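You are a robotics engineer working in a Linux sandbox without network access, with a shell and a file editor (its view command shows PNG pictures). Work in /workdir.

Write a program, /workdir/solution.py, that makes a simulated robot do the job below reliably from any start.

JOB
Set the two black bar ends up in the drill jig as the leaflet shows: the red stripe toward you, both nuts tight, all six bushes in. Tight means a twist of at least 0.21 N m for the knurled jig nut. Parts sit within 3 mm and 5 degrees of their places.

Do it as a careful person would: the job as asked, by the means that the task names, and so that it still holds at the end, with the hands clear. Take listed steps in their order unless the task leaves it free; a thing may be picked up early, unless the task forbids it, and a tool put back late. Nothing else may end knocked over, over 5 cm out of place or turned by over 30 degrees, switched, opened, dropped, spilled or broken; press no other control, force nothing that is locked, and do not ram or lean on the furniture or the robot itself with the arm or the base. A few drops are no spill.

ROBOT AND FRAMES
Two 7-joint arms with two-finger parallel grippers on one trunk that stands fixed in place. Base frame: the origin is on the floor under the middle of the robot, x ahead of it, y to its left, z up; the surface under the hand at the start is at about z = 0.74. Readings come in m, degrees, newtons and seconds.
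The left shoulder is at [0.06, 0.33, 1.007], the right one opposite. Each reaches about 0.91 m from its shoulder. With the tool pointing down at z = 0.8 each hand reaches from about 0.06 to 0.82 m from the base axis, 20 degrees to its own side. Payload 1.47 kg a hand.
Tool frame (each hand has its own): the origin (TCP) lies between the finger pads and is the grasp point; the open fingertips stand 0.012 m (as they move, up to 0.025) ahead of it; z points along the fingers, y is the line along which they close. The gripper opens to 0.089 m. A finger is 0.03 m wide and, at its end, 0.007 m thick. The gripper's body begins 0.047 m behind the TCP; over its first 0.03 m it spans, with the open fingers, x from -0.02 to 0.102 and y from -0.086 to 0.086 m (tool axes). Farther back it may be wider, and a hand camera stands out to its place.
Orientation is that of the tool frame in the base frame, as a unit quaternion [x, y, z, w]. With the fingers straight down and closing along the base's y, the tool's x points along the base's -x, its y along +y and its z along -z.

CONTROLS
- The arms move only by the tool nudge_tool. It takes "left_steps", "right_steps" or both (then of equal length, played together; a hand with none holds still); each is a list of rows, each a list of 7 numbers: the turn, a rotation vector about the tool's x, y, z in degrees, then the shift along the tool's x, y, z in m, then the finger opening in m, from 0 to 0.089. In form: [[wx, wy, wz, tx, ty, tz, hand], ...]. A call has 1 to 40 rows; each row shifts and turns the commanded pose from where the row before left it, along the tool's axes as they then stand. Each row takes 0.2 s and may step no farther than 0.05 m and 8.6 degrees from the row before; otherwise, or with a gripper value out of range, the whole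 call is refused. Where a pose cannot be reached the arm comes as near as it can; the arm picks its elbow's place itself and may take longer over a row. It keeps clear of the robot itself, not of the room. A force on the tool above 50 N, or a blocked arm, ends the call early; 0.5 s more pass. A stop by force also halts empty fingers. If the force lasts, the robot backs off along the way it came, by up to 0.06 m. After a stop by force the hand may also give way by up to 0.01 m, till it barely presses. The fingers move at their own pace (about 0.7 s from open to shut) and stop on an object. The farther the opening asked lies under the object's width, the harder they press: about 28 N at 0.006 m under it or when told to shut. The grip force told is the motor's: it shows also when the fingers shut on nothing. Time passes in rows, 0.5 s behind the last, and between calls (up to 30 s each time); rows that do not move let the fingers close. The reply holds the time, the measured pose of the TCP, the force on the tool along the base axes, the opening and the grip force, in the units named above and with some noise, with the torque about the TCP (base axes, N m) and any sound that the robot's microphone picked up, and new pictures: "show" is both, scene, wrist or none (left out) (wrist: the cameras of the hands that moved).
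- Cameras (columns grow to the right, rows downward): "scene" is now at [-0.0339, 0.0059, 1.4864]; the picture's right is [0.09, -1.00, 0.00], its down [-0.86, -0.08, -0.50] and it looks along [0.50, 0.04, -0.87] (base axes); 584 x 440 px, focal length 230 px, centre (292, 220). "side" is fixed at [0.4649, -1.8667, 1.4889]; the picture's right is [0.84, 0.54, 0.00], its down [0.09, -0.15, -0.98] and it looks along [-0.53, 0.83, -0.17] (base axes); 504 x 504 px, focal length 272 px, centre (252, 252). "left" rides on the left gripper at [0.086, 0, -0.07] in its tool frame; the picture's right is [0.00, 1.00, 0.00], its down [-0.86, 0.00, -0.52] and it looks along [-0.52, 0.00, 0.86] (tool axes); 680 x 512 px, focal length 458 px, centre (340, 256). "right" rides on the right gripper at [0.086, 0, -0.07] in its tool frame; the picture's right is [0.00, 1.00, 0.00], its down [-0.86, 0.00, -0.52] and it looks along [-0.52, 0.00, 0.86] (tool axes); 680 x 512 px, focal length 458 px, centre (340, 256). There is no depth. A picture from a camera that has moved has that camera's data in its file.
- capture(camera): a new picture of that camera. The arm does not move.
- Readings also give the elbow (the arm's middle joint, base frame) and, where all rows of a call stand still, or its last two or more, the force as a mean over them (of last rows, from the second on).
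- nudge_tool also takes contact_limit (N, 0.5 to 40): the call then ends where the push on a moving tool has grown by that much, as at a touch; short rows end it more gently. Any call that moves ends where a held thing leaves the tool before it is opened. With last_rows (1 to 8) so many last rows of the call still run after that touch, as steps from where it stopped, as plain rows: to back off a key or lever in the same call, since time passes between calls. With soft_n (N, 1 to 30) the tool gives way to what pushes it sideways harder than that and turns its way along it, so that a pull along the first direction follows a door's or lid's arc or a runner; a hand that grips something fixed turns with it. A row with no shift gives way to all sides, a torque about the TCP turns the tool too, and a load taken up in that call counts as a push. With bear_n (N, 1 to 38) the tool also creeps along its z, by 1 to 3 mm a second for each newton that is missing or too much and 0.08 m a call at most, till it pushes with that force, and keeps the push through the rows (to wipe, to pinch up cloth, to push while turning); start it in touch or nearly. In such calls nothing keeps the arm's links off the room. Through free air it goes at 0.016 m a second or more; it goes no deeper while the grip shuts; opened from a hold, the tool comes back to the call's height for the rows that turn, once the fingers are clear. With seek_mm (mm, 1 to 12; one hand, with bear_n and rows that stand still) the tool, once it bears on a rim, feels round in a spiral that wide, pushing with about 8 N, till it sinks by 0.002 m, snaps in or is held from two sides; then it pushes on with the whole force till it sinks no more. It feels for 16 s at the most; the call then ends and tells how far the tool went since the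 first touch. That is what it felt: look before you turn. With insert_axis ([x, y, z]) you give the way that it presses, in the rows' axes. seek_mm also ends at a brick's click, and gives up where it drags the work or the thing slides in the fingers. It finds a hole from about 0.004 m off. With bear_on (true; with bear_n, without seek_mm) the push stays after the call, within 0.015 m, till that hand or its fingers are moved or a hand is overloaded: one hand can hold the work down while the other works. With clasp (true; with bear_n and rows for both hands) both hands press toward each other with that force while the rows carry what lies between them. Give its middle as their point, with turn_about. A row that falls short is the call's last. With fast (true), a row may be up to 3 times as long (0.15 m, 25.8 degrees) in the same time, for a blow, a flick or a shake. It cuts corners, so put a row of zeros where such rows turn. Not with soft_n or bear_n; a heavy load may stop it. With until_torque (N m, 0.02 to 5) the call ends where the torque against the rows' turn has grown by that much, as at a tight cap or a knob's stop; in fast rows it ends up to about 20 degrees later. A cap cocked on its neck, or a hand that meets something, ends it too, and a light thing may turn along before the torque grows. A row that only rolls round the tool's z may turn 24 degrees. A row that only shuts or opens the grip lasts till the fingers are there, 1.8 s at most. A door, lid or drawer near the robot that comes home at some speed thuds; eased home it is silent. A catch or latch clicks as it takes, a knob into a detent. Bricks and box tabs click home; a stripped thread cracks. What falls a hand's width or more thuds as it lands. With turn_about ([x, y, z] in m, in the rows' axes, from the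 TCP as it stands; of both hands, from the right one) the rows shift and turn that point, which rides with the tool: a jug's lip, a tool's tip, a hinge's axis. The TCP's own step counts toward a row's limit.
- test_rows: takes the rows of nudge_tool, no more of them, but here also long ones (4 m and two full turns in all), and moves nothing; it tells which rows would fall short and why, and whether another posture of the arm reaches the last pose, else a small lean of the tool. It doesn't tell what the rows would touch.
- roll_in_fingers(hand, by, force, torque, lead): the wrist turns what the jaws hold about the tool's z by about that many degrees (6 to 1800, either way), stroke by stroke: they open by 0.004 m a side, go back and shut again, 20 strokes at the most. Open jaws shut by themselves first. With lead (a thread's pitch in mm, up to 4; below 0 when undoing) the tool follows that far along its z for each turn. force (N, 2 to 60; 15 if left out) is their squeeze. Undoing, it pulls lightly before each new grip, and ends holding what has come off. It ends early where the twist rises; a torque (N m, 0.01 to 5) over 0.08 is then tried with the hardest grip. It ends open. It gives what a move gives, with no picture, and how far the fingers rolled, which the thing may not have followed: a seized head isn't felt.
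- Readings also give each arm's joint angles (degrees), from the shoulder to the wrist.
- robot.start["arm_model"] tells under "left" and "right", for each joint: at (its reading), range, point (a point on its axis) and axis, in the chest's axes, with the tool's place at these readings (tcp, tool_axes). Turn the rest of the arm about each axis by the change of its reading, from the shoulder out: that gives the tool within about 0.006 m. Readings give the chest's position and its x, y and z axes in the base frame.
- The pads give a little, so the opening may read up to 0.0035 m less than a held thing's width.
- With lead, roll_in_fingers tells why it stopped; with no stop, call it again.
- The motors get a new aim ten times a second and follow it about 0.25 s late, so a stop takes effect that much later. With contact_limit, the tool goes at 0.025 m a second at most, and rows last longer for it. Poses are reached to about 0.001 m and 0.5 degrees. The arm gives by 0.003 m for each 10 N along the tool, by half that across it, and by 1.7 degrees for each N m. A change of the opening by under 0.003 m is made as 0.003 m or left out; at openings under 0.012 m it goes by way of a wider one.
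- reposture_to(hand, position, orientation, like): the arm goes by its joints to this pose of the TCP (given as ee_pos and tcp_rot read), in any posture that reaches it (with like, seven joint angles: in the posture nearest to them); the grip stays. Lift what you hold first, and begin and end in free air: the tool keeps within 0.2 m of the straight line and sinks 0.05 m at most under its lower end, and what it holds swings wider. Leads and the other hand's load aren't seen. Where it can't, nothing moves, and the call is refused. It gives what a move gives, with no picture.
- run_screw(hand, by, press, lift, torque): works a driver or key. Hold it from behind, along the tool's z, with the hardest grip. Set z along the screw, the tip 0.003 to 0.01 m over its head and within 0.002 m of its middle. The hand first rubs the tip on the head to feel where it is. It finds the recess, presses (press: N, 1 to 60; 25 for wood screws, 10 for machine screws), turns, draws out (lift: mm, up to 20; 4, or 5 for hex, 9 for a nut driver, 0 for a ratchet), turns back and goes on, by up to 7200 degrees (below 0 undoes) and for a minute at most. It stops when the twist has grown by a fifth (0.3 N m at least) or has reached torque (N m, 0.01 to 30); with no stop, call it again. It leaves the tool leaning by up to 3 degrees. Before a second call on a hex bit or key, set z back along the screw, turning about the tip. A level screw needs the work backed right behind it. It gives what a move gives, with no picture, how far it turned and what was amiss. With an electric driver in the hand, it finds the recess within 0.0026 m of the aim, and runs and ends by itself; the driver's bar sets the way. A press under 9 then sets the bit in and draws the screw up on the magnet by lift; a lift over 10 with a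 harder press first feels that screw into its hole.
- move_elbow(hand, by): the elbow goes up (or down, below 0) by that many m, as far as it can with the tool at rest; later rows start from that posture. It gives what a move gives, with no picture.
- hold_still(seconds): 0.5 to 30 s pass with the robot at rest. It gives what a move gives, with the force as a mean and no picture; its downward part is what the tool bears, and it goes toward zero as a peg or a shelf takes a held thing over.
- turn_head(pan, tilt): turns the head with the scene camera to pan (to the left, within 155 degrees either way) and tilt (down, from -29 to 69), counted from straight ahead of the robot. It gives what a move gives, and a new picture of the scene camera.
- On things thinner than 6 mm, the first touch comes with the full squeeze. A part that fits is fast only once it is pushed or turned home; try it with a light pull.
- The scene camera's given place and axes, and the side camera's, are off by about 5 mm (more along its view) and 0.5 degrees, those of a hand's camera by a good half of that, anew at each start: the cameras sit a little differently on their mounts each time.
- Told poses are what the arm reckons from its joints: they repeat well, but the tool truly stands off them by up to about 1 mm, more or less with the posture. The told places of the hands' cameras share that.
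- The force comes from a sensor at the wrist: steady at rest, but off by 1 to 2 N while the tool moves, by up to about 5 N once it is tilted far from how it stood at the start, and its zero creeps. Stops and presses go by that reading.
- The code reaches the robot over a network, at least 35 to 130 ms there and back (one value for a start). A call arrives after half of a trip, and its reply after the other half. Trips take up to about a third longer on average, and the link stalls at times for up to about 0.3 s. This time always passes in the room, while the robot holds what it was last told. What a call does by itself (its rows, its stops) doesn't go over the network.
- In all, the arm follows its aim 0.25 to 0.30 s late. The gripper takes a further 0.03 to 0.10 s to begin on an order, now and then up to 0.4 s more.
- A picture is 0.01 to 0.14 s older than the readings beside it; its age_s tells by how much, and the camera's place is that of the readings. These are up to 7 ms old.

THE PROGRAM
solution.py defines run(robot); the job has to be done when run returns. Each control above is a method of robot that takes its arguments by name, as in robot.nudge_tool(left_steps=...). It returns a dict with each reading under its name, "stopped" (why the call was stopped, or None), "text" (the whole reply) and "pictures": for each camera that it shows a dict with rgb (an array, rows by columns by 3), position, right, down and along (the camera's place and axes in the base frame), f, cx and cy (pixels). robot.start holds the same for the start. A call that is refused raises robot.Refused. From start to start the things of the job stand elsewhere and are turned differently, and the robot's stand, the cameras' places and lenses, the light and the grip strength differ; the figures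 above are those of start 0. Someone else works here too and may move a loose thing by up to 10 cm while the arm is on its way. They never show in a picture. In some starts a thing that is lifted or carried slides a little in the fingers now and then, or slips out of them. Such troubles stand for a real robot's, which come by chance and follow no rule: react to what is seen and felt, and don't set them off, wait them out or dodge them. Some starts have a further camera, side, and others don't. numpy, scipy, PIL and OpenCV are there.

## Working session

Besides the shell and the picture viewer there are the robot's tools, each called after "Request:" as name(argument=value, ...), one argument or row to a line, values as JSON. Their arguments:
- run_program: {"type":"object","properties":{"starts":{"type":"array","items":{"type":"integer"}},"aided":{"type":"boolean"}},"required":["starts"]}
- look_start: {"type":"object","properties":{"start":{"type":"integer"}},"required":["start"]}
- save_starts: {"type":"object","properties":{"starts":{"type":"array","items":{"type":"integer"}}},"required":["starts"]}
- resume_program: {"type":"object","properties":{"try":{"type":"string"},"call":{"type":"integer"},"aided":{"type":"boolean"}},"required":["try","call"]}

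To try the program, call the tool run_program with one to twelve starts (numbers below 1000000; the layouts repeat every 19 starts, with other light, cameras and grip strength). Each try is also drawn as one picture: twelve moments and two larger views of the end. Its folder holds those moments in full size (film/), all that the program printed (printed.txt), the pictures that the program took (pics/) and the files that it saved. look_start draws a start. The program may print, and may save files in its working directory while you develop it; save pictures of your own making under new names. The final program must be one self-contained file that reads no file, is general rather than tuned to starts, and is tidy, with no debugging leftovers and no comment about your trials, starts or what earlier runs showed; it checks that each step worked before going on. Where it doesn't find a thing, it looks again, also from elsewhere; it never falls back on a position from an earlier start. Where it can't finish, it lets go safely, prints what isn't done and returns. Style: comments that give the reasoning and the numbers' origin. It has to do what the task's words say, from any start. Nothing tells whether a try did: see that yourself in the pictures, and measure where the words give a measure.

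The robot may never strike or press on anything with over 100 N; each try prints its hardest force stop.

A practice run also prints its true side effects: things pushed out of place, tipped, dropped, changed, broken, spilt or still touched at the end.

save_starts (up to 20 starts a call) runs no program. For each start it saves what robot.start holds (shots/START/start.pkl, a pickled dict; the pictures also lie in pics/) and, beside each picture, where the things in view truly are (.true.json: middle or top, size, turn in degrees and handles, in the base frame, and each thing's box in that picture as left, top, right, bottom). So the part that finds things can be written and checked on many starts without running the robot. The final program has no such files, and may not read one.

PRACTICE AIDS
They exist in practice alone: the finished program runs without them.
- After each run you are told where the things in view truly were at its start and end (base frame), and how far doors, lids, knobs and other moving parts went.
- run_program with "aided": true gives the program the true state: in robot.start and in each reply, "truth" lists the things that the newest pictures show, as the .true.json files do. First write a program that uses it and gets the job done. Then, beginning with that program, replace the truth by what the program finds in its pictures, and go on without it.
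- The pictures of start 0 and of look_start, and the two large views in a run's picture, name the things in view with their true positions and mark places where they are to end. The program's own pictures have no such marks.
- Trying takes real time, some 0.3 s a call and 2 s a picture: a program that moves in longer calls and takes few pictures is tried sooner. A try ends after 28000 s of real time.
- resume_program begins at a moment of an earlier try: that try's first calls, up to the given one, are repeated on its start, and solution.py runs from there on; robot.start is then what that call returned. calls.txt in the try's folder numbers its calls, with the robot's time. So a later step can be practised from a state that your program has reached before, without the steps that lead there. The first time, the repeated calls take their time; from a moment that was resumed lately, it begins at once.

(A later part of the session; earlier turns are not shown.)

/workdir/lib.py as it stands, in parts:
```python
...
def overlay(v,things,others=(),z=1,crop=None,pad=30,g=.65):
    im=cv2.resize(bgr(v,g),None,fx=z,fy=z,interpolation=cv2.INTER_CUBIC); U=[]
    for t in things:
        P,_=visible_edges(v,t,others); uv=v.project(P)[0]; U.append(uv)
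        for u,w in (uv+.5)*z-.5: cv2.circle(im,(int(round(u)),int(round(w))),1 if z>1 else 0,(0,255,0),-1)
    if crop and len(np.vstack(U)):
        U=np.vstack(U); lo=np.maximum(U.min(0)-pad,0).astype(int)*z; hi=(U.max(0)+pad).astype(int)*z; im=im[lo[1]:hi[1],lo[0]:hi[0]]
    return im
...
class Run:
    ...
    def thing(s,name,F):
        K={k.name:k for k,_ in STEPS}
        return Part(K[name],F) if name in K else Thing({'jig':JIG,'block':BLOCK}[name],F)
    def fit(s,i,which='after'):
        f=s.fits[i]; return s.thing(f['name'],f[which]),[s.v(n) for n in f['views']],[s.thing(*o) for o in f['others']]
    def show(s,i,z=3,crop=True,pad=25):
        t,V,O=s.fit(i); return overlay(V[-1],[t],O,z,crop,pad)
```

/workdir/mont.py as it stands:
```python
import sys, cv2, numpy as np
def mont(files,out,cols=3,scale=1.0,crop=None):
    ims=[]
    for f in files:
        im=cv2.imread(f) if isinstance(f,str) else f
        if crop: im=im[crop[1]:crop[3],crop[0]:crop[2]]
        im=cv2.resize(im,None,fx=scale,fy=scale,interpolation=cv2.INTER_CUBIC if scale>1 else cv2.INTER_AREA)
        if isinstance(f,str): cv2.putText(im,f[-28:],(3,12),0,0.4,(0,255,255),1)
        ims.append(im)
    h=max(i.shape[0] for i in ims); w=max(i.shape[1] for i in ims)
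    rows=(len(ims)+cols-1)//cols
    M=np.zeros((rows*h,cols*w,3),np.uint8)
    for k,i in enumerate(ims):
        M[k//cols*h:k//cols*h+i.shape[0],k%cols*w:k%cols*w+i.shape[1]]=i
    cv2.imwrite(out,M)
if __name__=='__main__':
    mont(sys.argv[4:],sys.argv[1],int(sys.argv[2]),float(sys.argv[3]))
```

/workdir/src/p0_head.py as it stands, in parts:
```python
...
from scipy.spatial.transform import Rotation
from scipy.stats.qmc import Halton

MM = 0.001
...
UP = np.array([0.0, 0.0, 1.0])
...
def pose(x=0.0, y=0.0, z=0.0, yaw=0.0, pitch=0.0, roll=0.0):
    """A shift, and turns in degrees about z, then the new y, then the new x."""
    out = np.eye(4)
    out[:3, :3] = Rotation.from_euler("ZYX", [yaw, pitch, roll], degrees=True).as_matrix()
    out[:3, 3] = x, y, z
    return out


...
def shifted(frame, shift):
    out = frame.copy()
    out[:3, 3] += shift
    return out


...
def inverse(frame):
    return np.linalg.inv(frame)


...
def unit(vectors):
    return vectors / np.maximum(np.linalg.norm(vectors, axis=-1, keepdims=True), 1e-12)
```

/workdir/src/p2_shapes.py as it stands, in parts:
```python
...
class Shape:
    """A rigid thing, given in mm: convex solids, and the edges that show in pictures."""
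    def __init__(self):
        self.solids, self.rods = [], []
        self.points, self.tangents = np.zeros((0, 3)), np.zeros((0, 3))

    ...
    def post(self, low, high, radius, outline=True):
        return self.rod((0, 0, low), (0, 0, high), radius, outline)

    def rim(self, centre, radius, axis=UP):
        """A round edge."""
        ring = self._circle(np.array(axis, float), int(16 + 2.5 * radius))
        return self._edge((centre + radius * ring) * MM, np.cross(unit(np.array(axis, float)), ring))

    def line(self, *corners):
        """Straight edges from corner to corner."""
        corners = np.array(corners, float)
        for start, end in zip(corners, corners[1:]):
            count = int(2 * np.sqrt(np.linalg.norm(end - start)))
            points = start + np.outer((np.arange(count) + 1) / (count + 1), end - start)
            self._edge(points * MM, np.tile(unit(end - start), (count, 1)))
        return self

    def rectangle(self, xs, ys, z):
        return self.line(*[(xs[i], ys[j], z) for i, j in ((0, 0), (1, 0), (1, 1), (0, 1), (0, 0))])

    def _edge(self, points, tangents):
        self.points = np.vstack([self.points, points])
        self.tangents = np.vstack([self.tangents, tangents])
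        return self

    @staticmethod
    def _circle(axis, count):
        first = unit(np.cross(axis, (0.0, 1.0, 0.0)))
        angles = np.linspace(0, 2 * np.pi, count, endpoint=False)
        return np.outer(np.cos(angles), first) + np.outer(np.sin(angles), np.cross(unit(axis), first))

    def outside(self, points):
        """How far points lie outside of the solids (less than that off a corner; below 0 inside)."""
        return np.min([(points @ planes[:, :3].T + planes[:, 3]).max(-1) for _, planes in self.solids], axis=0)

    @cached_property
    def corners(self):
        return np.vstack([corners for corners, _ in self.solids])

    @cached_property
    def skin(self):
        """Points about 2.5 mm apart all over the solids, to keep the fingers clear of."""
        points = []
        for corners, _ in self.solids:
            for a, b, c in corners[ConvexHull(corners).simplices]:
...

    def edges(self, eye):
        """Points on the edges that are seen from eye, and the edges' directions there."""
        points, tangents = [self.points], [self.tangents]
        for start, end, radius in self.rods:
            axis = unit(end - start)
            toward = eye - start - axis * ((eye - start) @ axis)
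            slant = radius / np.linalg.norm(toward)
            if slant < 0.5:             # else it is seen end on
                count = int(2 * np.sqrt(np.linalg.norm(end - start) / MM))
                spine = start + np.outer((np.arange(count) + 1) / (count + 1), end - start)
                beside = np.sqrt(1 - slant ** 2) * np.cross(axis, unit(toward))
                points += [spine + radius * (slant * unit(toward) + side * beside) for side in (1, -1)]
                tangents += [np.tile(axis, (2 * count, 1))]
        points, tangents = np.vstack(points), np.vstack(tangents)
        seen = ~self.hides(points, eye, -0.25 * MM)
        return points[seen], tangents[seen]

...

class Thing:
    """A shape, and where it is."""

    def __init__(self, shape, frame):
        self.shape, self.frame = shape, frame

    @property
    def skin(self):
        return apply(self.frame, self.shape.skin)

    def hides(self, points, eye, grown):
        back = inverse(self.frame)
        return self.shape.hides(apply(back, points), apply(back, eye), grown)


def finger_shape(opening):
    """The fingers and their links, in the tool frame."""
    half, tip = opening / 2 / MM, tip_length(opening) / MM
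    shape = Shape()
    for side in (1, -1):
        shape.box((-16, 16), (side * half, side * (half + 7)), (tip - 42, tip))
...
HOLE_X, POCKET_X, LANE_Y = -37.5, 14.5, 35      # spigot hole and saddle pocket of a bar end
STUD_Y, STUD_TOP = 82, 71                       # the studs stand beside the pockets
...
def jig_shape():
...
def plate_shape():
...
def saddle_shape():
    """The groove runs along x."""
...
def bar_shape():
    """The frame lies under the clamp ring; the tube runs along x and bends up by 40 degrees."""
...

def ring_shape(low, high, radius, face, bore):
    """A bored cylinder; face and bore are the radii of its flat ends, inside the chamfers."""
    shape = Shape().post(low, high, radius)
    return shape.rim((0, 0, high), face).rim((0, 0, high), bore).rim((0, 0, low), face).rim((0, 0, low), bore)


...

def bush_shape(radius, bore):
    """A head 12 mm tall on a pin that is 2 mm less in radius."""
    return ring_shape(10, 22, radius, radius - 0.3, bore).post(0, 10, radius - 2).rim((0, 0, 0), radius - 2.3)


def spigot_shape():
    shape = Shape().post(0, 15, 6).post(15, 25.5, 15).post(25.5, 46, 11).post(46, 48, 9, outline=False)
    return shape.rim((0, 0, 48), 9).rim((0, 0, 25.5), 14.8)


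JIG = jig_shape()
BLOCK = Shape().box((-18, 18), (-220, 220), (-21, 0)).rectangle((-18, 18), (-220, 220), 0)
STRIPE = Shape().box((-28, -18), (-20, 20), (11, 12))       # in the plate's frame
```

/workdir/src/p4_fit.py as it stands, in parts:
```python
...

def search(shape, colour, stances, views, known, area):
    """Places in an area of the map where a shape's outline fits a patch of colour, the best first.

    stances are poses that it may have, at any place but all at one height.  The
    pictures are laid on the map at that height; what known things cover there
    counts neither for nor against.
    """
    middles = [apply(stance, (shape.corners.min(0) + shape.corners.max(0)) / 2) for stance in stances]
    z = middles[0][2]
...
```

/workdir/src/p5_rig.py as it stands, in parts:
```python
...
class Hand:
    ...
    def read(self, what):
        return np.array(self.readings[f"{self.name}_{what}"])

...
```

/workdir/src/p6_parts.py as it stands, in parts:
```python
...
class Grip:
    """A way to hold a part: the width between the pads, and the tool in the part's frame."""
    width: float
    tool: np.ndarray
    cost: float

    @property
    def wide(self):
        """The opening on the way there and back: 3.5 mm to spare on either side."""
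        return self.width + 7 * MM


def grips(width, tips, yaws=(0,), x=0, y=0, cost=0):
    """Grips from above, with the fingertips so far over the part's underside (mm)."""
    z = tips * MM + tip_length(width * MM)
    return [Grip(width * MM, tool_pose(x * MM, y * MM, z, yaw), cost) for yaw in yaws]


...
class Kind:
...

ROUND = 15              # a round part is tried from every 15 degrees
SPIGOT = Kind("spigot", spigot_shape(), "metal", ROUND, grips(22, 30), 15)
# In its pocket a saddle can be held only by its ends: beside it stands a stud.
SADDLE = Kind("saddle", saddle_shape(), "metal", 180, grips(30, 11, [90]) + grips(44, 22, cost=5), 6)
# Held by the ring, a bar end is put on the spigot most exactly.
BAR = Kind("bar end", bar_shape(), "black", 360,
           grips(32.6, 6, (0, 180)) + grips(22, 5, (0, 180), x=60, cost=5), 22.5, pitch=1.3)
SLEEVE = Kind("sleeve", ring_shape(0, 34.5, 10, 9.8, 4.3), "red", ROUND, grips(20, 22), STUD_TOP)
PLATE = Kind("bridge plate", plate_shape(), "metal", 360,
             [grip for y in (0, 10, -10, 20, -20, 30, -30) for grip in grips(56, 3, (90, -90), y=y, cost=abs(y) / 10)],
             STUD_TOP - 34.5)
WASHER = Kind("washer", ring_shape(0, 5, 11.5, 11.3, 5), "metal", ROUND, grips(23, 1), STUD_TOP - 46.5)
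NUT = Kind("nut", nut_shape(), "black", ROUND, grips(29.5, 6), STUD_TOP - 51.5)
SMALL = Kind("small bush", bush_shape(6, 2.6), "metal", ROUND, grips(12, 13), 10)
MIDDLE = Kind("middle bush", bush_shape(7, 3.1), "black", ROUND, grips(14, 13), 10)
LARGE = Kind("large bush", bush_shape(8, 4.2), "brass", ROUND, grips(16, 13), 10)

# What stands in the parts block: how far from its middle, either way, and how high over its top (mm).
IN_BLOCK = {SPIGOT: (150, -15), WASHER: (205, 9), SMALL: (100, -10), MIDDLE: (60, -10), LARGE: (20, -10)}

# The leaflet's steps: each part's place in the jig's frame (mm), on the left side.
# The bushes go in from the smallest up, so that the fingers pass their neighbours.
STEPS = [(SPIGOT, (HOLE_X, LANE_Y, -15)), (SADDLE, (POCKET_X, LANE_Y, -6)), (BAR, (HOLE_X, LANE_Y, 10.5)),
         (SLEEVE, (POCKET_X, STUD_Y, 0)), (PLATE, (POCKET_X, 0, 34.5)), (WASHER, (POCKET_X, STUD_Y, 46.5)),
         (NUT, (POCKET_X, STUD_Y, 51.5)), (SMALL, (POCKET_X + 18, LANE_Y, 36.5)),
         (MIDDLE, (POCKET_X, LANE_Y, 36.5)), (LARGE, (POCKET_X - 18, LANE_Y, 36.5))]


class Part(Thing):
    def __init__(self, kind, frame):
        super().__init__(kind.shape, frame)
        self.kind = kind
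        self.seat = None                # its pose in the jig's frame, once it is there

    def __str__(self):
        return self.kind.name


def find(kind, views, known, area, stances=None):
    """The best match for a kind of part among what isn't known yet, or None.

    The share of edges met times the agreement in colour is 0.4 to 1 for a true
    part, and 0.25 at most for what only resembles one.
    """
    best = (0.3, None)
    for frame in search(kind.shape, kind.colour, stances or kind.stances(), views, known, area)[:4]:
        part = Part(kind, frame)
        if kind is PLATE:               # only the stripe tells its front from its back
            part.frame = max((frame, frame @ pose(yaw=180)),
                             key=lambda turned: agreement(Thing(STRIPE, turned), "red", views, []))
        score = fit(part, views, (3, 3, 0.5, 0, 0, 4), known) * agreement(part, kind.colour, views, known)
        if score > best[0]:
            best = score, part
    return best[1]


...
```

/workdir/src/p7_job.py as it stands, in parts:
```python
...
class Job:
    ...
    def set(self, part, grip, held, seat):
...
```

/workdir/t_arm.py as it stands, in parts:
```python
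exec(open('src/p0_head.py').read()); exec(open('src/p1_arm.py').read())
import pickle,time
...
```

View /workdir/v/a.png

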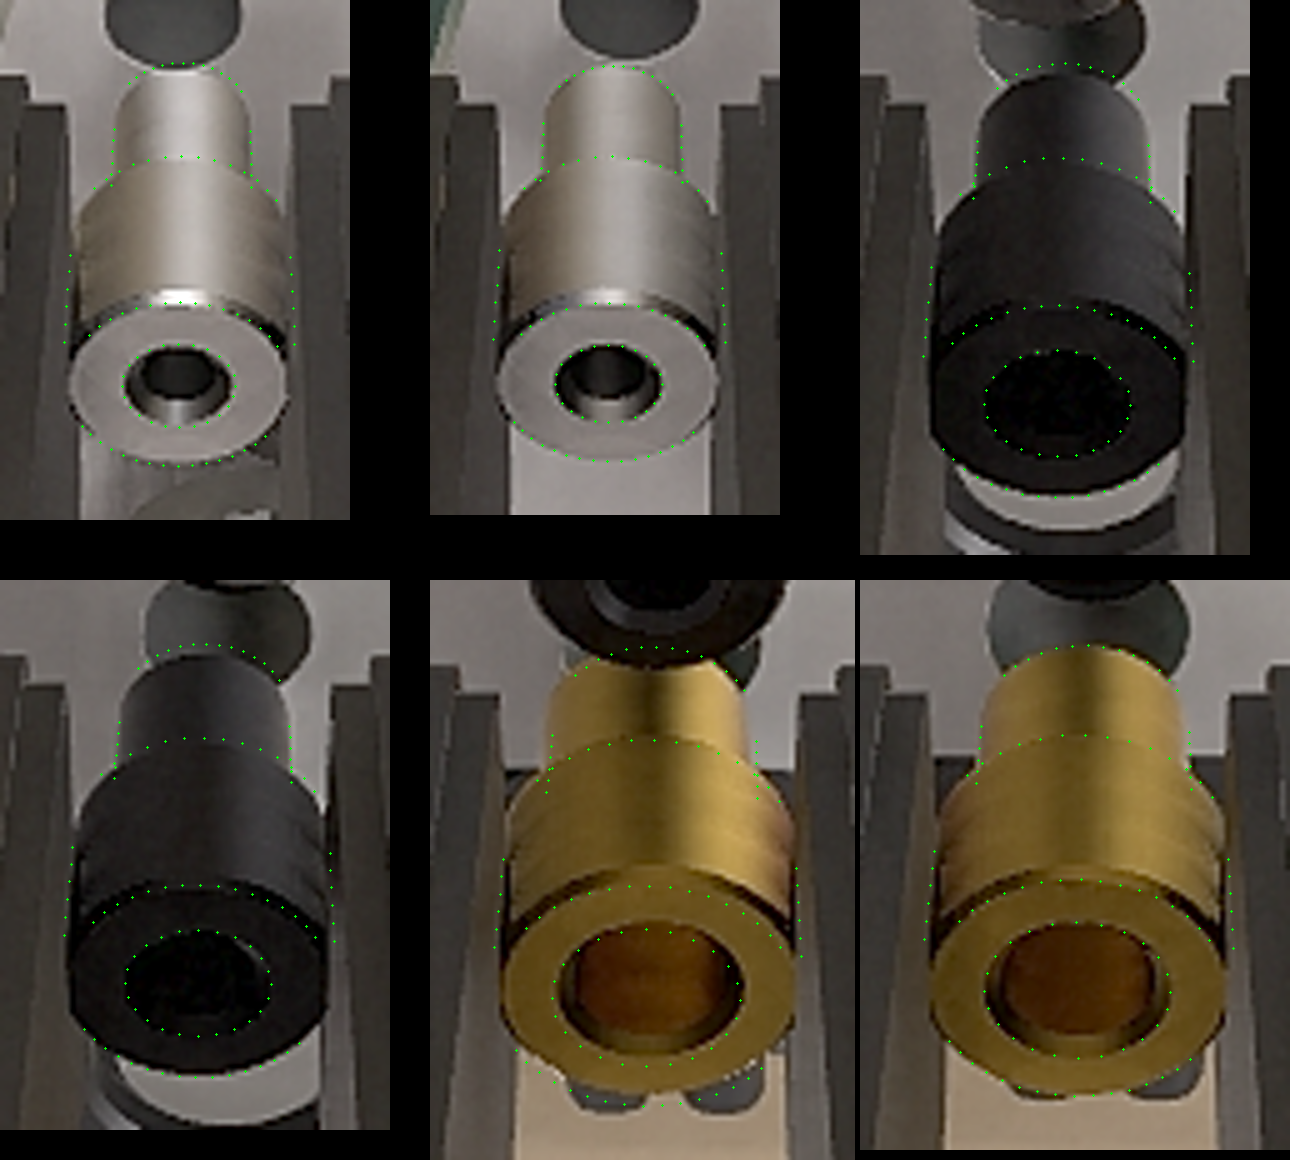

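```bash
cd /workdir && python3 - <<'E'
import re
p='src/p2_shapes.py'; s=open(p).read()
a=s.index('def bush_shape'); b=s.index('JIG = jig_shape()')
s=s[:a]+'''def bush_shape(radius, bore):
    """A head 11 mm tall on a pin as long, which is 2 mm less in radius and has a 1 mm chamfer."""
    shape = ring_shape(11.4, 21.5, radius, radius - 0.5, bore, top=22).rim((0, 0, 11.4), radius)
    return shape.post(0.9, 11.4, radius - 2).rim((0, 0, 0.9), radius - 2).post(0, 1, radius - 3, outline=False)


def spigot_shape():
    shape = Shape().post(0, 16, 6).post(16, 26, 15).post(26, 46, 11).post(46, 48, 9, outline=False)
    return shape.rim((0, 0, 48), 9).rim((0, 0, 26), 14.8)


'''+s[b:]
open('/tmp/x.py','w').write(s)
E
cat > t7.py <<'E'
from lib import *
R=Run('008')
ims=[];seen=set()
for i,f in enumerate(R.fits):
    if f['who']=='set' and f['pivot'] is not None and f['name'] not in seen and 'bush' not in f['name']:
        seen.add(f['name']); print(i,f['name'],f['share'],f['views'])
        if f['name'] in('bar end','bridge plate'): continue
        ims.append(R.show(i,z=3,pad=18))
mont(ims,'v/a.png',3)
E
python3 t7.py; grep " set " runs/008_start4/log.txt | grep -v "==" | head -60
```

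```text
30 spigot 1.0 [12]
40 saddle 0.859375 [20]
50 bar end 0.7734375 [28]
60 sleeve 0.8947368421052632 [36]
70 bridge plate 0.7212389380530974 [44]
76 washer 0.6385542168674698 [52]
86 nut 0.8470588235294118 [60]
  f30 set spigot v[12] share 1.00 moved [-0.83  0.01  0.41  0.03 -0.44  0.  ]
  f31 set jig v[12] share 0.94 moved [ 0.06 -0.34 -0.21  0.    0.   -0.07]
  f32 set spigot v[13] share 0.94 moved [-0.54 -0.66 -0.4  -0.1   0.07 -0.  ]
  f35 set spigot v[16] share 1.00 moved [-0.48 -0.28  0.5   0.06 -0.41  0.02]
  f36 set jig v[16] share 0.93 moved [-0.03  0.2  -0.02  0.    0.   -0.04]
  f37 set spigot v[17] share 0.90 moved [-0.04  0.25 -0.41 -0.13 -0.21  0.  ]
  f40 set saddle v[20] share 0.86 moved [-0.3  -0.06  0.01  0.12  0.18 -0.04]
  f41 set jig v[20] share 0.88 moved [-0.2  -0.17  0.31 -0.    0.    0.07]
  f42 set saddle v[21] share 0.91 moved [ 0.3  -1.11 -1.29 -0.45 -0.13 -0.25]
  f45 set saddle v[24] share 0.80 moved [-0.82  0.08 -0.    0.16 -0.36 -0.13]
  f46 set jig v[24] share 0.96 moved [ 0.2  -0.12 -0.12  0.    0.    0.06]
  f47 set saddle v[25] share 0.96 moved [ 0.46 -0.89 -1.3  -0.33 -0.27  0.13]
  f50 set bar end v[28] share 0.77 moved [-0.53  0.12  0.32 -0.09  0.26 -0.27]
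  f51 set jig v[28] share 0.98 moved [ 0.09  0.31 -0.08  0.    0.    0.09]
  f52 set bar end v[29] share 0.80 moved [-1.45 -0.05 -0.1   0.07  1.16  0.19]
  f55 set bar end v[32] share 0.74 moved [ 0.01  0.07 -0.12  0.07  0.43 -0.11]
  f56 set jig v[32] share 0.99 moved [-0.08  0.03  0.17  0.    0.   -0.13]
  f57 set bar end v[33] share 0.83 moved [-0.28 -0.56  0.02 -0.01  1.61  0.3 ]
  f60 set sleeve v[36] share 0.89 moved [-0.05  0.44 -0.53  0.03 -0.78  0.03]
  f61 set jig v[36] share 0.89 moved [-0.2   0.19 -0.35 -0.    0.    0.01]
  f62 set sleeve v[37] share 0.82 moved [-0.16 -0.12  0.28 -0.08 -0.29  0.  ]
  f65 set sleeve v[40] share 0.90 moved [ 0.42  0.33  0.12  0.44 -0.93  0.01]
  f66 set jig v[40] share 0.92 moved [0.36 0.1  0.32 0.   0.   0.05]
  f67 set sleeve v[41] share 0.81 moved [-0.39  0.31  0.13  0.   -0.4  -0.  ]
  f70 set bridge plate v[44] share 0.72 moved [ 0.32 -0.09  0.29 -0.14 -0.15 -0.09]
  f71 set jig v[44] share 0.00 moved [ 0.  0.  0. -0. -0.  0.]
  f72 set bridge plate v[45] share 0.96 moved [ 0.39 -0.13  0.97  0.01  0.21 -0.07]
  f76 set washer v[52] share 0.64 moved [ 0.45  0.06  0.4  -0.01 -0.67 -0.  ]
  f77 set jig v[52] share 0.81 moved [ 0.34 -0.12 -0.24 -0.   -0.    0.04]
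  f78 set washer v[53] share 0.86 moved [ 0.27 -0.32  0.29 -0.24 -0.42 -0.  ]
  f81 set washer v[56] share 0.71 moved [-0.73 -0.2  -0.21  0.01  0.94 -0.01]
  f82 set jig v[56] share 0.79 moved [-0.9  -0.13  0.5  -0.    0.   -0.  ]
  f83 set washer v[57] share 0.82 moved [-0.29 -0.13  0.37  0.25  0.29 -0.  ]
  f86 set nut v[60] share 0.85 moved [-0.31 -0.27 -0.07  0.23  0.58 -0.  ]
  f87 set jig v[60] share 0.95 moved [ 0.09  0.14 -0.21 -0.   -0.   -0.3 ]
  f88 set nut v[61] share 0.68 moved [-0.85 -1.33  2.1  -0.49  0.18  0.  ]
  f91 set nut v[64] share 0.87 moved [-0.1   0.11  0.07 -0.03  0.27  0.01]
  f92 set jig v[64] share 0.96 moved [ 0.52 -0.03  0.13  0.   -0.   -0.1 ]
  f93 set nut v[65] share 0.85 moved [0.17 0.13 1.   0.22 0.16 0.  ]
  f96 set small bush v[68] share 0.79 moved [-0.25  0.1   0.34 -0.03  0.06  0.  ]
  f97 set jig v[68] share 1.00 moved [-0.24 -0.15 -0.04  0.    0.   -0.12]
  f98 set small bush v[69] share 0.42 moved [-0.61  0.65  0.04 -0.03  0.14 -0.  ]
  f101 set small bush v[72] share 0.72 moved [-0.48  0.1  -0.03 -0.   -0.04  0.01]
  f102 set jig v[72] share 1.00 moved [ 0.11  0.17 -0.15  0.    0.    0.07]
  f103 set small bush v[73] share 0.78 moved [ 0.35 -0.59 -0.02  0.45 -0.42 -0.  ]
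  f106 set middle bush v[76] share 0.54 moved [ 0.48 -0.04  0.04  0.13 -2.38 -0.  ]
  f107 set jig v[76] share 1.00 moved [-0.37  0.14  0.02 -0.    0.    0.05]
  f108 set middle bush v[77] share 0.27 moved [ 0.22 -0.18 -0.1  -0.38  0.14  0.  ]
  f111 set middle bush v[80] share 0.62 moved [-0.05 -0.15 -0.43  0.07 -2.34 -0.  ]
  f112 set jig v[80] share 0.98 moved [-0.16 -0.27  0.08  0.    0.    0.04]
  f113 set middle bush v[81] share 0.80 moved [-0.94 -0.62 -0.1   0.08 -0.8  -0.  ]
  f116 set large bush v[84] share 0.48 moved [-0.12 -0.04  0.03  0.41 -1.05  0.  ]
  f117 set jig v[84] share 1.00 moved [ 0.43  0.03 -0.09 -0.    0.   -0.04]
  f118 set large bush v[85] share 0.33 moved [-0.82  0.36 -0.41 -0.28  0.13 -0.  ]
  f121 set large bush v[88] share 0.59 moved [-0.04 -0.23 -0.05  0.2  -0.11  0.01]
  f122 set jig v[88] share 0.93 moved [-0.1  -0.04 -0.09  0.    0.    0.02]
  f123 set large bush v[89] share 0.66 moved [-0.56 -0.07  0.18  0.24 -0.6   0.  ]
```

View /workdir/v/a.png

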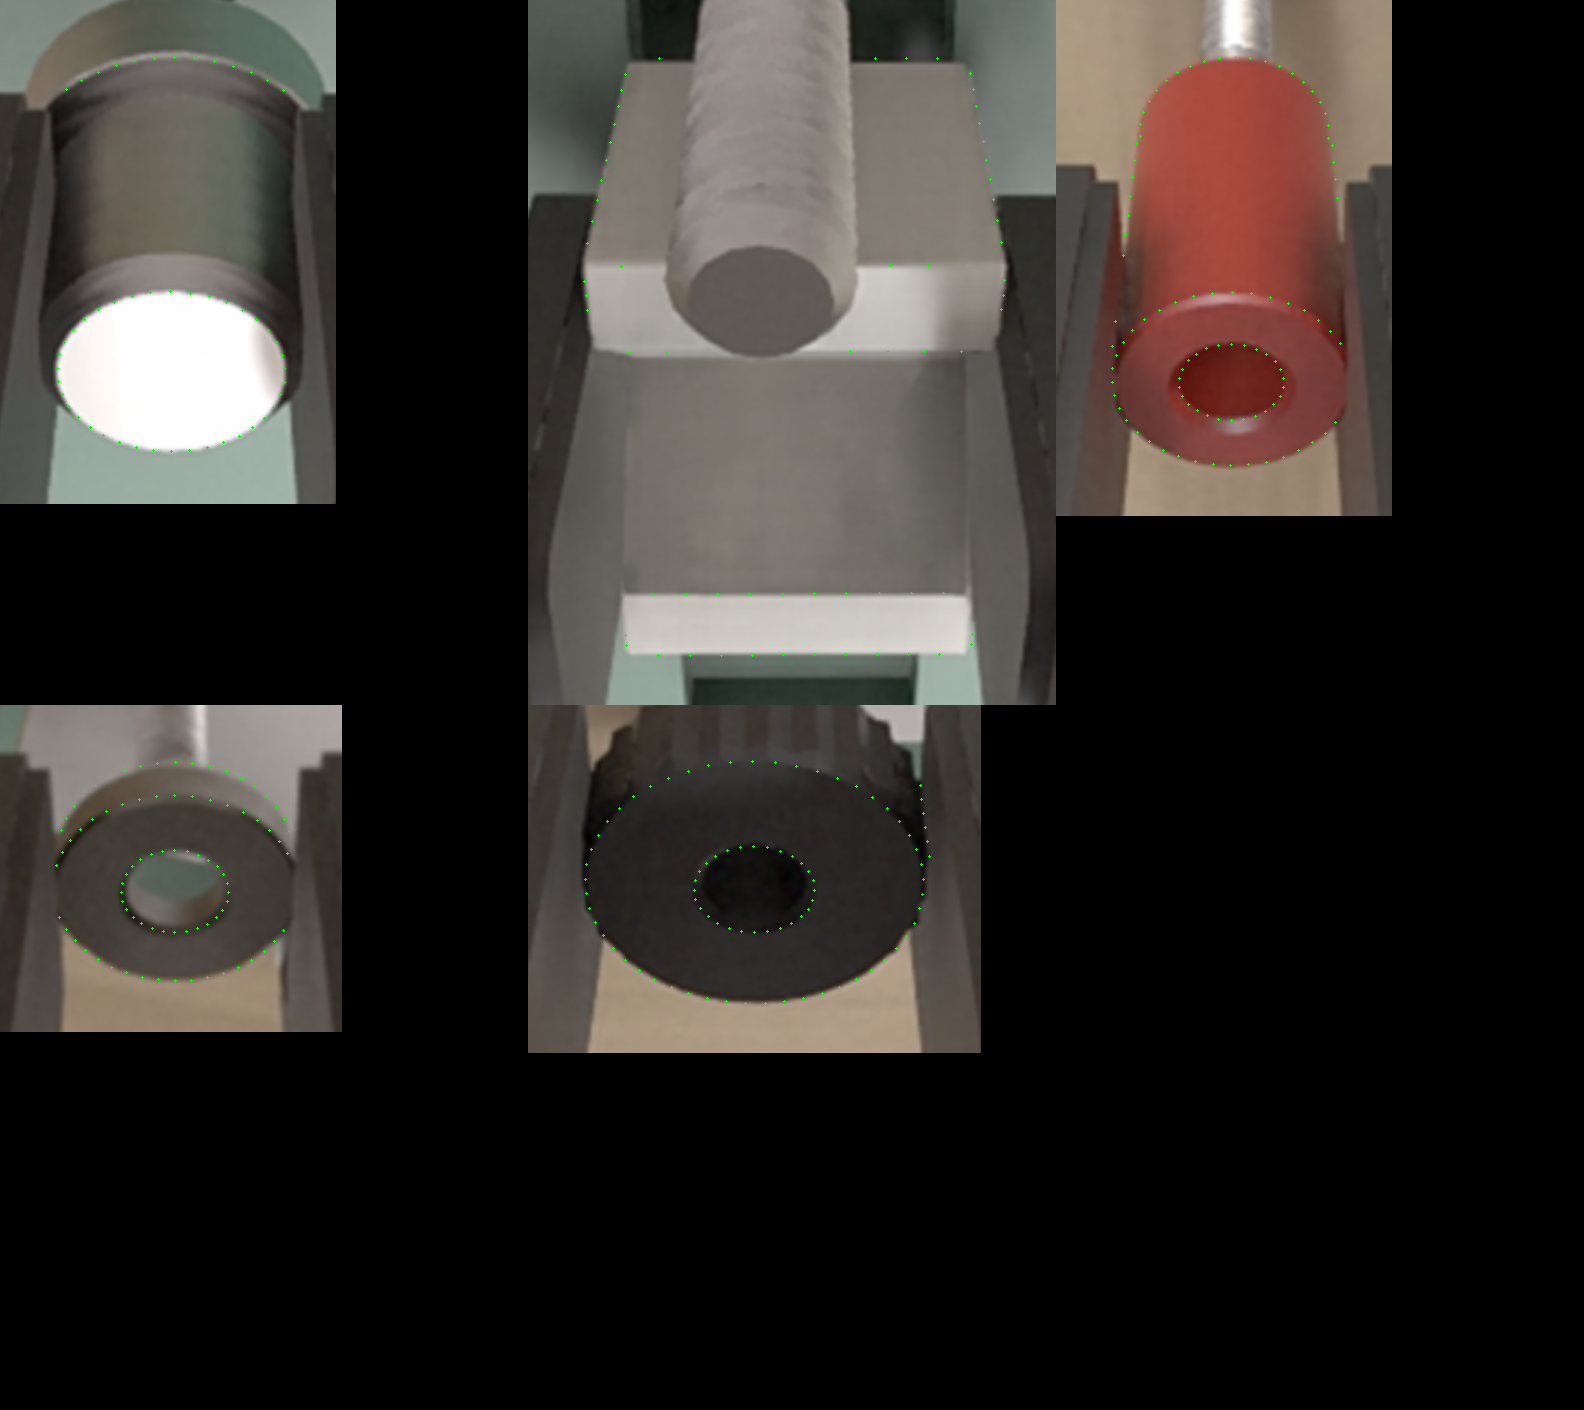

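```bash
cd /workdir && cp -r src src_v1 && python3 - <<'E'
def sub(p,a,b):
    s=open(p).read(); assert s.count(a)==1,(p,a,s.count(a)); open(p,'w').write(s.replace(a,b))
def cut(p,a,b,new):
    s=open(p).read(); i=s.index(a); j=s.index(b,i) if b else len(s); open(p,'w').write(s[:i]+new+s[j:])
sub('src/p0_head.py','from scipy.stats.qmc import Halton\n','')
p='src/p2_shapes.py'
cut(p,'    @cached_property\n    def probes','    def edges','')
sub(p,'self.points, self.tangents = np.zeros((0, 3)), np.zeros((0, 3))','self.points = self.tangents = self.facing = np.zeros((0, 3))')
cut(p,'    def rim(','    def line(','''    def rim(self, centre, radius, axis=UP, side=0):
        """A round edge; with side (1 or -1) it counts only when seen from that way along its axis."""
        axis = unit(np.array(axis, float))
        ring = self._circle(axis, int(16 + 2.5 * radius))
        return self._edge((centre + radius * ring) * MM, np.cross(axis, ring), side * axis)

''')
cut(p,'    def _edge(','    @staticmethod','''    def _edge(self, points, tangents, facing=(0, 0, 0)):
        self.points = np.vstack([self.points, points])
        self.tangents = np.vstack([self.tangents, tangents])
        self.facing = np.vstack([self.facing, np.tile(facing, (len(points), 1))])
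        return self

''')
sub(p,'        points, tangents = [self.points], [self.tangents]\n','''        faced = ((eye - self.points) * self.facing).sum(1) >= 0
        points, tangents = [self.points[faced]], [self.tangents[faced]]
''')
cut(p,'class Thing:','    @property\n    def skin','''class Thing:
    """A shape, and where it is.  It goes along with its base: a thing it sits in, or a hand."""

    def __init__(self, shape, frame, base=None):
        self.shape, self.base = shape, base
        self.frame = frame

    @property
    def frame(self):
        return self.place if self.base is None else self.base.frame @ self.place

    @frame.setter
    def frame(self, frame):
        self.place = frame if self.base is None else inverse(self.base.frame) @ frame

    def pass_to(self, base):
        frame, self.base = self.frame, base
        self.frame = frame

''')
cut(p,'def ring_shape','JIG = jig_shape()','''def ring_shape(low, high, radius, bore, chamfer=0.5):
    """A bored cylinder.  An end shows by its flat face, or from behind by the chamfer's rim."""
    shape = Shape().post(low + chamfer, high - chamfer, radius).post(low, high, radius - chamfer, outline=False)
    for z, out in ((low, -1), (high, 1)):
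        shape.rim((0, 0, z), radius - chamfer, side=out).rim((0, 0, z), bore, side=out)
        shape.rim((0, 0, z - out * chamfer), radius, side=-out)
    return shape


def nut_shape():
    return ring_shape(5, 17, 14.7, 5, chamfer=0.7).post(0, 5, 10, outline=False)


def bush_shape(radius, bore):
    """A head 11 mm tall on a pin as long, which is 2 mm less in radius and has a 1 mm chamfer."""
    shape = ring_shape(11, 22, radius, bore).post(1, 11, radius - 2).post(0, 1, radius - 3, outline=False)
    return shape.rim((0, 0, 1), radius - 2, side=1).rim((0, 0, 0), radius - 3, side=-1)


def spigot_shape():
    """A pin, a collar, and the post for the bar end's ring."""
    shape = Shape().post(0, 16, 6).post(16, 26, 15).post(26, 46, 11).post(46, 48, 9, outline=False)
    return shape.rim((0, 0, 48), 9).rim((0, 0, 25.7), 14.8)


''')
p='src/p4_fit.py'
sub(p,'def search(','''def refit(thing, starts, views, slack, others, **options):
    """Like fit, from each of several poses in turn, till one fits well; keeps the best."""
    best = (-1.0, None)
    for start in starts:
        thing.frame = start
        share = fit(thing, views, slack, others, **options)
        if share > best[0] + 0.03:
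            best = share, thing.frame
        if share > 0.8:
            break
    share, thing.frame = best
    return share


def search(''')
p='src/p6_parts.py'
cut(p,'ROUND = 15','def find(','''ROUND = 15              # a round part is tried from every 15 degrees
SPIGOT = Kind("spigot", spigot_shape(), "metal", ROUND, grips(22, 30), 16)
# In its pocket a saddle can be held only by its ends: beside it stands a stud.
SADDLE = Kind("saddle", saddle_shape(), "metal", 180, grips(30, 11, [90]) + grips(44, 16, cost=ASIDE), 8)
# Held by the ring, a bar end is put on the spigot most exactly.
BAR = Kind("bar end", bar_shape(), "black", 360,
           grips(32.6, 6, (0, 180)) + grips(22, 5, (0, 180), x=60, cost=ASIDE), 22, pitch=1.3)
SLEEVE = Kind("sleeve", ring_shape(0, 35, 10, 5), "red", ROUND, grips(20, 22), STUD_TOP)
PLATE = Kind("bridge plate", plate_shape(), "metal", 360,
             [grip for y in (0, 10, -10, 20, -20, 30, -30) for grip in grips(56, 3, (90, -90), y=y, cost=abs(y) / 10)],
             STUD_TOP - 35)
WASHER = Kind("washer", ring_shape(0, 5, 11.5, 5), "metal", ROUND, grips(23, 1), STUD_TOP - 47)
NUT = Kind("nut", nut_shape(), "black", ROUND, grips(29.5, 6), STUD_TOP - 52)
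SMALL = Kind("small bush", bush_shape(6, 2.7), "metal", ROUND, grips(12, 13), 11)
MIDDLE = Kind("middle bush", bush_shape(7, 3.7), "black", ROUND, grips(14, 13), 11)
LARGE = Kind("large bush", bush_shape(8, 4.7), "brass", ROUND, grips(16, 13), 11)
BUSHES = (SMALL, MIDDLE, LARGE)

# What stands in the parts block: how far from its middle, either way, and how high over its top (mm).
IN_BLOCK = {SPIGOT: (150, -15), WASHER: (205, 9), SMALL: (100, -10), MIDDLE: (60, -10), LARGE: (20, -10)}


@dataclass(eq=False)
class Step:
    """A part's place in the jig's frame, or for a bush in the plate's."""
    kind: Kind
    seat: np.ndarray

    def __str__(self):
        return {-1: "right ", 0: "", 1: "left "}[np.sign(self.seat[1, 3])] + self.kind.name


# In the leaflet's order (mm).  The small bushes lie farthest from the stripe.
STEPS = [Step(kind, pose(x * MM, side * y * MM, z * MM)) for kind, x, y, z in (
    (SPIGOT, HOLE_X, LANE_Y, -16), (SADDLE, POCKET_X, LANE_Y, -8), (BAR, HOLE_X, LANE_Y, 10.3),
    (SLEEVE, POCKET_X, STUD_Y, 0), (PLATE, POCKET_X, 0, 35), (WASHER, POCKET_X, STUD_Y, 47),
    (NUT, POCKET_X, STUD_Y, 52), (SMALL, 18, LANE_Y, 1), (MIDDLE, 0, LANE_Y, 1), (LARGE, -18, LANE_Y, 1))
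    for side in ((1, -1) if y else (0,))]


class Part(Thing):
    def __init__(self, kind, frame, base=None):
        super().__init__(kind.shape, frame, base)
        self.kind = kind

    def __str__(self):
        return self.kind.name


''')
sub(p,'def grips(','ASIDE = 5               # the cost of a grip that serves only to set a part down elsewhere\n\n\ndef grips(')
E
cat > t8.py <<'E'
from lib import *
R=Run('008'); np.set_printoptions(precision=2)
def six(T): return np.r_[T[:3,3]*1e3,Rotation.from_matrix(T[:3,:3]).as_rotvec(degrees=True)]
for i,f in enumerate(R.fits):
    if f['who']!='find' and f['name'] not in('jig','block','bar end','saddle','bridge plate'):
        t,V,O=R.fit(i,'before'); F=t.frame; P=F if f['pivot'] is None else f['pivot']
        q=fit(t,V,f['slack'],O,f['pivot'],**f['k']); print(i,f['who'],f['name'],f['views'],'%.2f -> %.2f'%(f['share'],q),six(inverse(P)@t.frame@inverse(F)@P),'z %.1f'%(t.frame[2,3]*1e3))
E
sed -i 's/K={k.name:k for k,_ in STEPS}/K={s.kind.name:s.kind for s in STEPS}/' lib.py; python3 t8.py
```

```text
28 take spigot [10] 0.90 -> 0.89 [ 0.95  0.25 -0.23 -0.   -0.    0.  ] z 746.2
29 take spigot [10, 11] 0.91 -> 0.85 [ 0.12  0.02 -0.15 -0.   -0.    0.  ] z 746.1
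30 set spigot [12] 1.00 -> 1.00 [-0.69  0.01  0.27  0.03 -0.21  0.  ] z 769.9
32 set spigot [13] 0.94 -> 0.93 [-0.66 -0.65 -0.38 -0.09  0.18  0.  ] z 744.4
33 take spigot [14] 0.89 -> 0.89 [ 0.11  0.79 -0.41 -0.    0.    0.  ] z 746.1
34 take spigot [14, 15] 0.87 -> 0.84 [ 0.19  0.11 -0.12 -0.    0.   -0.  ] z 745.9
35 set spigot [16] 1.00 -> 1.00 [-0.34 -0.28  0.36  0.06 -0.16  0.02] z 768.9
37 set spigot [17] 0.90 -> 0.91 [-0.17  0.25 -0.38 -0.12 -0.08 -0.  ] z 744.4
58 take sleeve [34] 0.88 -> 0.73 [ 0.44 -0.31  0.04  0.   -0.   -0.  ] z 740.1
59 take sleeve [34, 35] 0.85 -> 0.77 [ 0.02 -0.04  0.23 -0.   -0.   -0.  ] z 740.4
60 set sleeve [36] 0.89 -> 0.90 [-0.58  0.35 -0.3  -0.07 -0.15  0.02] z 841.8
62 set sleeve [37] 0.82 -> 0.74 [-0.03 -0.12  0.21 -0.03 -0.75 -0.  ] z 759.9
63 take sleeve [38] 0.89 -> 0.79 [ 0.15 -0.51 -0.02  0.   -0.   -0.  ] z 740.1
64 take sleeve [38, 39] 0.81 -> 0.77 [-0.2  -0.    1.27  0.   -0.   -0.  ] z 741.4
65 set sleeve [40] 0.90 -> 0.85 [-0.07  0.23  0.29  0.38 -0.27  0.01] z 840.7
67 set sleeve [41] 0.81 -> 0.87 [-0.31  0.28  0.14 -0.22 -0.07 -0.  ] z 760.2
74 take washer [50] 0.86 -> 0.75 [-0.26  1.01  0.09  0.   -0.    0.  ] z 770.6
75 take washer [50, 51] 0.76 -> 0.83 [-0.25 -0.24  0.39  0.   -0.    0.  ] z 770.8
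76 set washer [52] 0.64 -> 0.77 [ 0.16  0.1  -0.06 -0.01  0.09 -0.  ] z 841.4
78 set washer [53] 0.86 -> 0.65 [ 0.22 -0.39  0.63  0.05 -0.67 -0.  ] z 806.9
79 take washer [54] 0.86 -> 0.78 [-0.77  0.6   0.07  0.   -0.    0.  ] z 770.5
80 take washer [54, 55] 0.76 -> 0.80 [-0.21 -0.18  0.33  0.   -0.    0.  ] z 770.6
81 set washer [56] 0.71 -> 0.85 [ 0.02 -0.05 -0.55  0.1  -0.39 -0.  ] z 841.5
83 set washer [57] 0.82 -> 0.82 [-0.41 -0.16  0.91  0.2  -0.49 -0.  ] z 807.7
84 take nut [58] 0.84 -> 0.79 [ 0.76  0.25  0.09 -0.   -0.   -0.  ] z 740.0
85 take nut [58, 59] 0.76 -> 0.70 [ 0.03  0.18  0.09 -0.    0.    0.  ] z 740.1
86 set nut [60] 0.85 -> 0.74 [-0.6  -0.25  0.28  0.24  0.19 -0.  ] z 841.3
88 set nut [61] 0.68 -> 0.69 [-0.81 -1.3   2.17 -0.51  0.08 -0.  ] z 813.7
89 take nut [62] 0.87 -> 0.88 [ 0.   -1.06  0.18  0.   -0.    0.  ] z 740.1
90 take nut [62, 63] 0.80 -> 0.73 [ 0.    0.02  0.16  0.    0.   -0.  ] z 740.2
91 set nut [64] 0.87 -> 0.75 [-0.41  0.09  0.45 -0.   -0.12  0.  ] z 841.1
93 set nut [65] 0.85 -> 0.69 [ 0.35 -0.11  0.66 -0.03  0.03  0.  ] z 812.4
94 take small bush [66] 0.79 -> 0.85 [-0.65 -0.46 -0.04  0.    0.   -0.  ] z 751.4
95 take small bush [66, 67] 0.77 -> 0.88 [-0.33  0.12  0.87  0.    0.   -0.  ] z 752.3
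96 set small bush [68] 0.79 -> 0.93 [0.01 0.13 0.14 0.   0.21 0.  ] z 816.8
98 set small bush [69] 0.42 -> 0.41 [-0.58  0.59  0.03  0.06 -0.13  0.  ] z 796.7
99 take small bush [70] 0.92 -> 0.89 [-0.08 -0.71 -0.   -0.   -0.   -0.  ] z 751.5
100 take small bush [70, 71] 0.80 -> 0.89 [-0.11 -0.17  0.33  0.   -0.   -0.  ] z 751.7
101 set small bush [72] 0.72 -> 0.94 [-0.12  0.1  -0.29 -0.01  0.01  0.01] z 818.0
103 set small bush [73] 0.78 -> 0.88 [ 0.25 -0.57  0.17  0.82 -0.63  0.  ] z 796.7
104 take middle bush [74] 0.72 -> 0.86 [-0.32 -0.54  0.02 -0.   -0.   -0.  ] z 751.5
105 take middle bush [74, 75] 0.62 -> 0.85 [ 0.23 -0.08 -0.1  -0.    0.   -0.  ] z 751.4
106 set middle bush [76] 0.54 -> 0.94 [-0.2  -0.07 -0.45  0.09 -0.08 -0.  ] z 817.0
108 set middle bush [77] 0.27 -> 0.47 [ 1.81 -0.06 -0.08  0.09  0.29  0.  ] z 796.4
109 take middle bush [78] 0.78 -> 0.83 [-0.8  -0.23  0.03 -0.   -0.    0.  ] z 751.5
110 take middle bush [78, 79] 0.61 -> 0.78 [ 0.44  0.02 -0.13 -0.    0.    0.  ] z 751.4
111 set middle bush [80] 0.62 -> 0.87 [-0.8  -0.17 -0.85  0.07 -0.09 -0.01] z 816.9
113 set middle bush [81] 0.80 -> 0.82 [-0.62 -0.6  -0.1   0.03 -0.01 -0.  ] z 796.5
114 take large bush [82] 0.73 -> 0.86 [-0.53  0.1   0.1  -0.   -0.   -0.  ] z 751.6
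115 take large bush [82, 83] 0.70 -> 0.86 [-0.12  0.09 -0.16 -0.   -0.   -0.  ] z 751.4
116 set large bush [84] 0.48 -> 0.81 [ 0.35  0.14 -0.24  0.73  0.02 -0.01] z 816.9
118 set large bush [85] 0.33 -> 0.40 [-0.29  0.66 -0.42  0.01  0.09  0.  ] z 796.1
119 take large bush [86] 0.70 -> 0.87 [-0.43 -0.04  0.07 -0.   -0.    0.  ] z 751.5
120 take large bush [86, 87] 0.58 -> 0.89 [ 0.19 -0.18 -0.33  0.    0.    0.  ] z 751.1
121 set large bush [88] 0.59 -> 0.93 [ 0.33 -0.27 -0.25  0.13  0.07  0.01] z 816.2
123 set large bush [89] 0.66 -> 0.83 [-0.47 -0.09  0.37 -0.08 -0.06 -0.  ] z 796.8
```

```bash
cd /workdir && cat > t9.py <<'E'
from lib import *
R=Run('008'); np.set_printoptions(precision=2)
def six(T): return np.r_[T[:3,3]*1e3,Rotation.from_matrix(T[:3,:3]).as_rotvec(degrees=True)]
ims=[]
for i in (98,103,108,113,118,123,88,93):
    t,V,O=R.fit(i,'before'); F=t.frame
    for dz in (0,3,6):
        t.frame=shifted(F,UP*dz*MM); q=fit(t,V,(.6,.6,2,2,2,0),O); print(i,t,dz,'%.2f'%q,six(F)[:3],six(inverse(F)@t.frame))
    refit(t,[shifted(F,UP*dz*MM) for dz in (0,3,6)],V,(.6,.6,2,2,2,0),O)
    ims.append(overlay(V[0],[t],O,5,True,22))
mont(ims,'v/a.png',4,.8)
E
python3 t9.py
```

```text
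98 small bush 0 0.41 [489.8  145.3  796.65] [-0.11  0.1  -0.38 -0.8  -0.76  0.  ]
98 small bush 3 0.76 [489.8  145.3  796.65] [ 0.27  0.52  5.78 -0.04  1.09  0.  ]
98 small bush 6 0.92 [489.8  145.3  796.65] [-0.02  0.41  5.97 -0.46  2.28  0.  ]
103 small bush 0 0.89 [489.78  75.5  796.5 ] [ 0.19 -0.22  0.95  1.89 -1.68 -0.  ]
103 small bush 3 0.88 [489.78  75.5  796.5 ] [-0.09 -0.23  1.97  1.82 -2.33  0.  ]
103 small bush 6 0.55 [489.78  75.5  796.5 ] [ 0.1  -0.21  5.31  0.42 -0.14  0.  ]
108 middle bush 0 0.40 [471.46 145.68 796.51] [ 0.59 -0.02  1.64 -0.25  1.4   0.  ]
108 middle bush 3 0.33 [471.46 145.68 796.51] [ 0.22 -0.01  3.45  0.13  0.73 -0.  ]
108 middle bush 6 0.70 [471.46 145.68 796.51] [ 0.15  0.02  6.21 -0.4   3.57 -0.  ]
113 middle bush 0 0.82 [471.31  75.42 796.6 ] [-0.24 -0.45 -0.7   0.52 -0.22 -0.  ]
113 middle bush 3 0.80 [471.31  75.42 796.6 ] [-0.5  -0.44  0.28  0.5  -0.85  0.  ]
113 middle bush 6 0.45 [471.31  75.42 796.6 ] [ 0.5  -0.42  6.34  0.82 -0.   -0.  ]
118 large bush 0 0.41 [453.72 145.44 796.51] [ 0.04  0.36 -1.13 -0.79  0.14 -0.  ]
118 large bush 3 0.76 [453.72 145.44 796.51] [ 0.11  0.42  4.53 -1.47  1.89 -0.  ]
118 large bush 6 0.78 [453.72 145.44 796.51] [-0.11  0.44  5.17 -1.46  1.6   0.  ]
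123 large bush 0 0.83 [453.63  75.4  796.42] [-0.27 -0.1   0.33 -0.09 -0.54  0.  ]
123 large bush 3 0.85 [453.63  75.4  796.42] [-0.48 -0.09  1.08 -0.09 -0.96  0.  ]
123 large bush 6 0.41 [453.63  75.4  796.42] [-0.07 -0.13  5.06  0.09  0.33  0.  ]
88 nut 0 0.74 [471.32 192.57 811.56] [-0.54 -0.2   3.79  0.06 -0.55  0.  ]
88 nut 3 0.73 [471.32 192.57 811.56] [-0.51  0.02  4.14  0.14 -0.6   0.  ]
88 nut 6 0.76 [471.32 192.57 811.56] [-0.44  0.29  4.55  0.22 -0.77  0.  ]
93 nut 0 0.77 [471.92  28.51 811.7 ] [0.06 0.27 1.27 0.28 0.32 0.  ]
93 nut 3 0.76 [471.92  28.51 811.7 ] [-0.05  0.48  1.64  0.41  0.36  0.  ]
93 nut 6 0.72 [471.92  28.51 811.7 ] [-0.16  0.71  2.05  0.56  0.35  0.  ]
```

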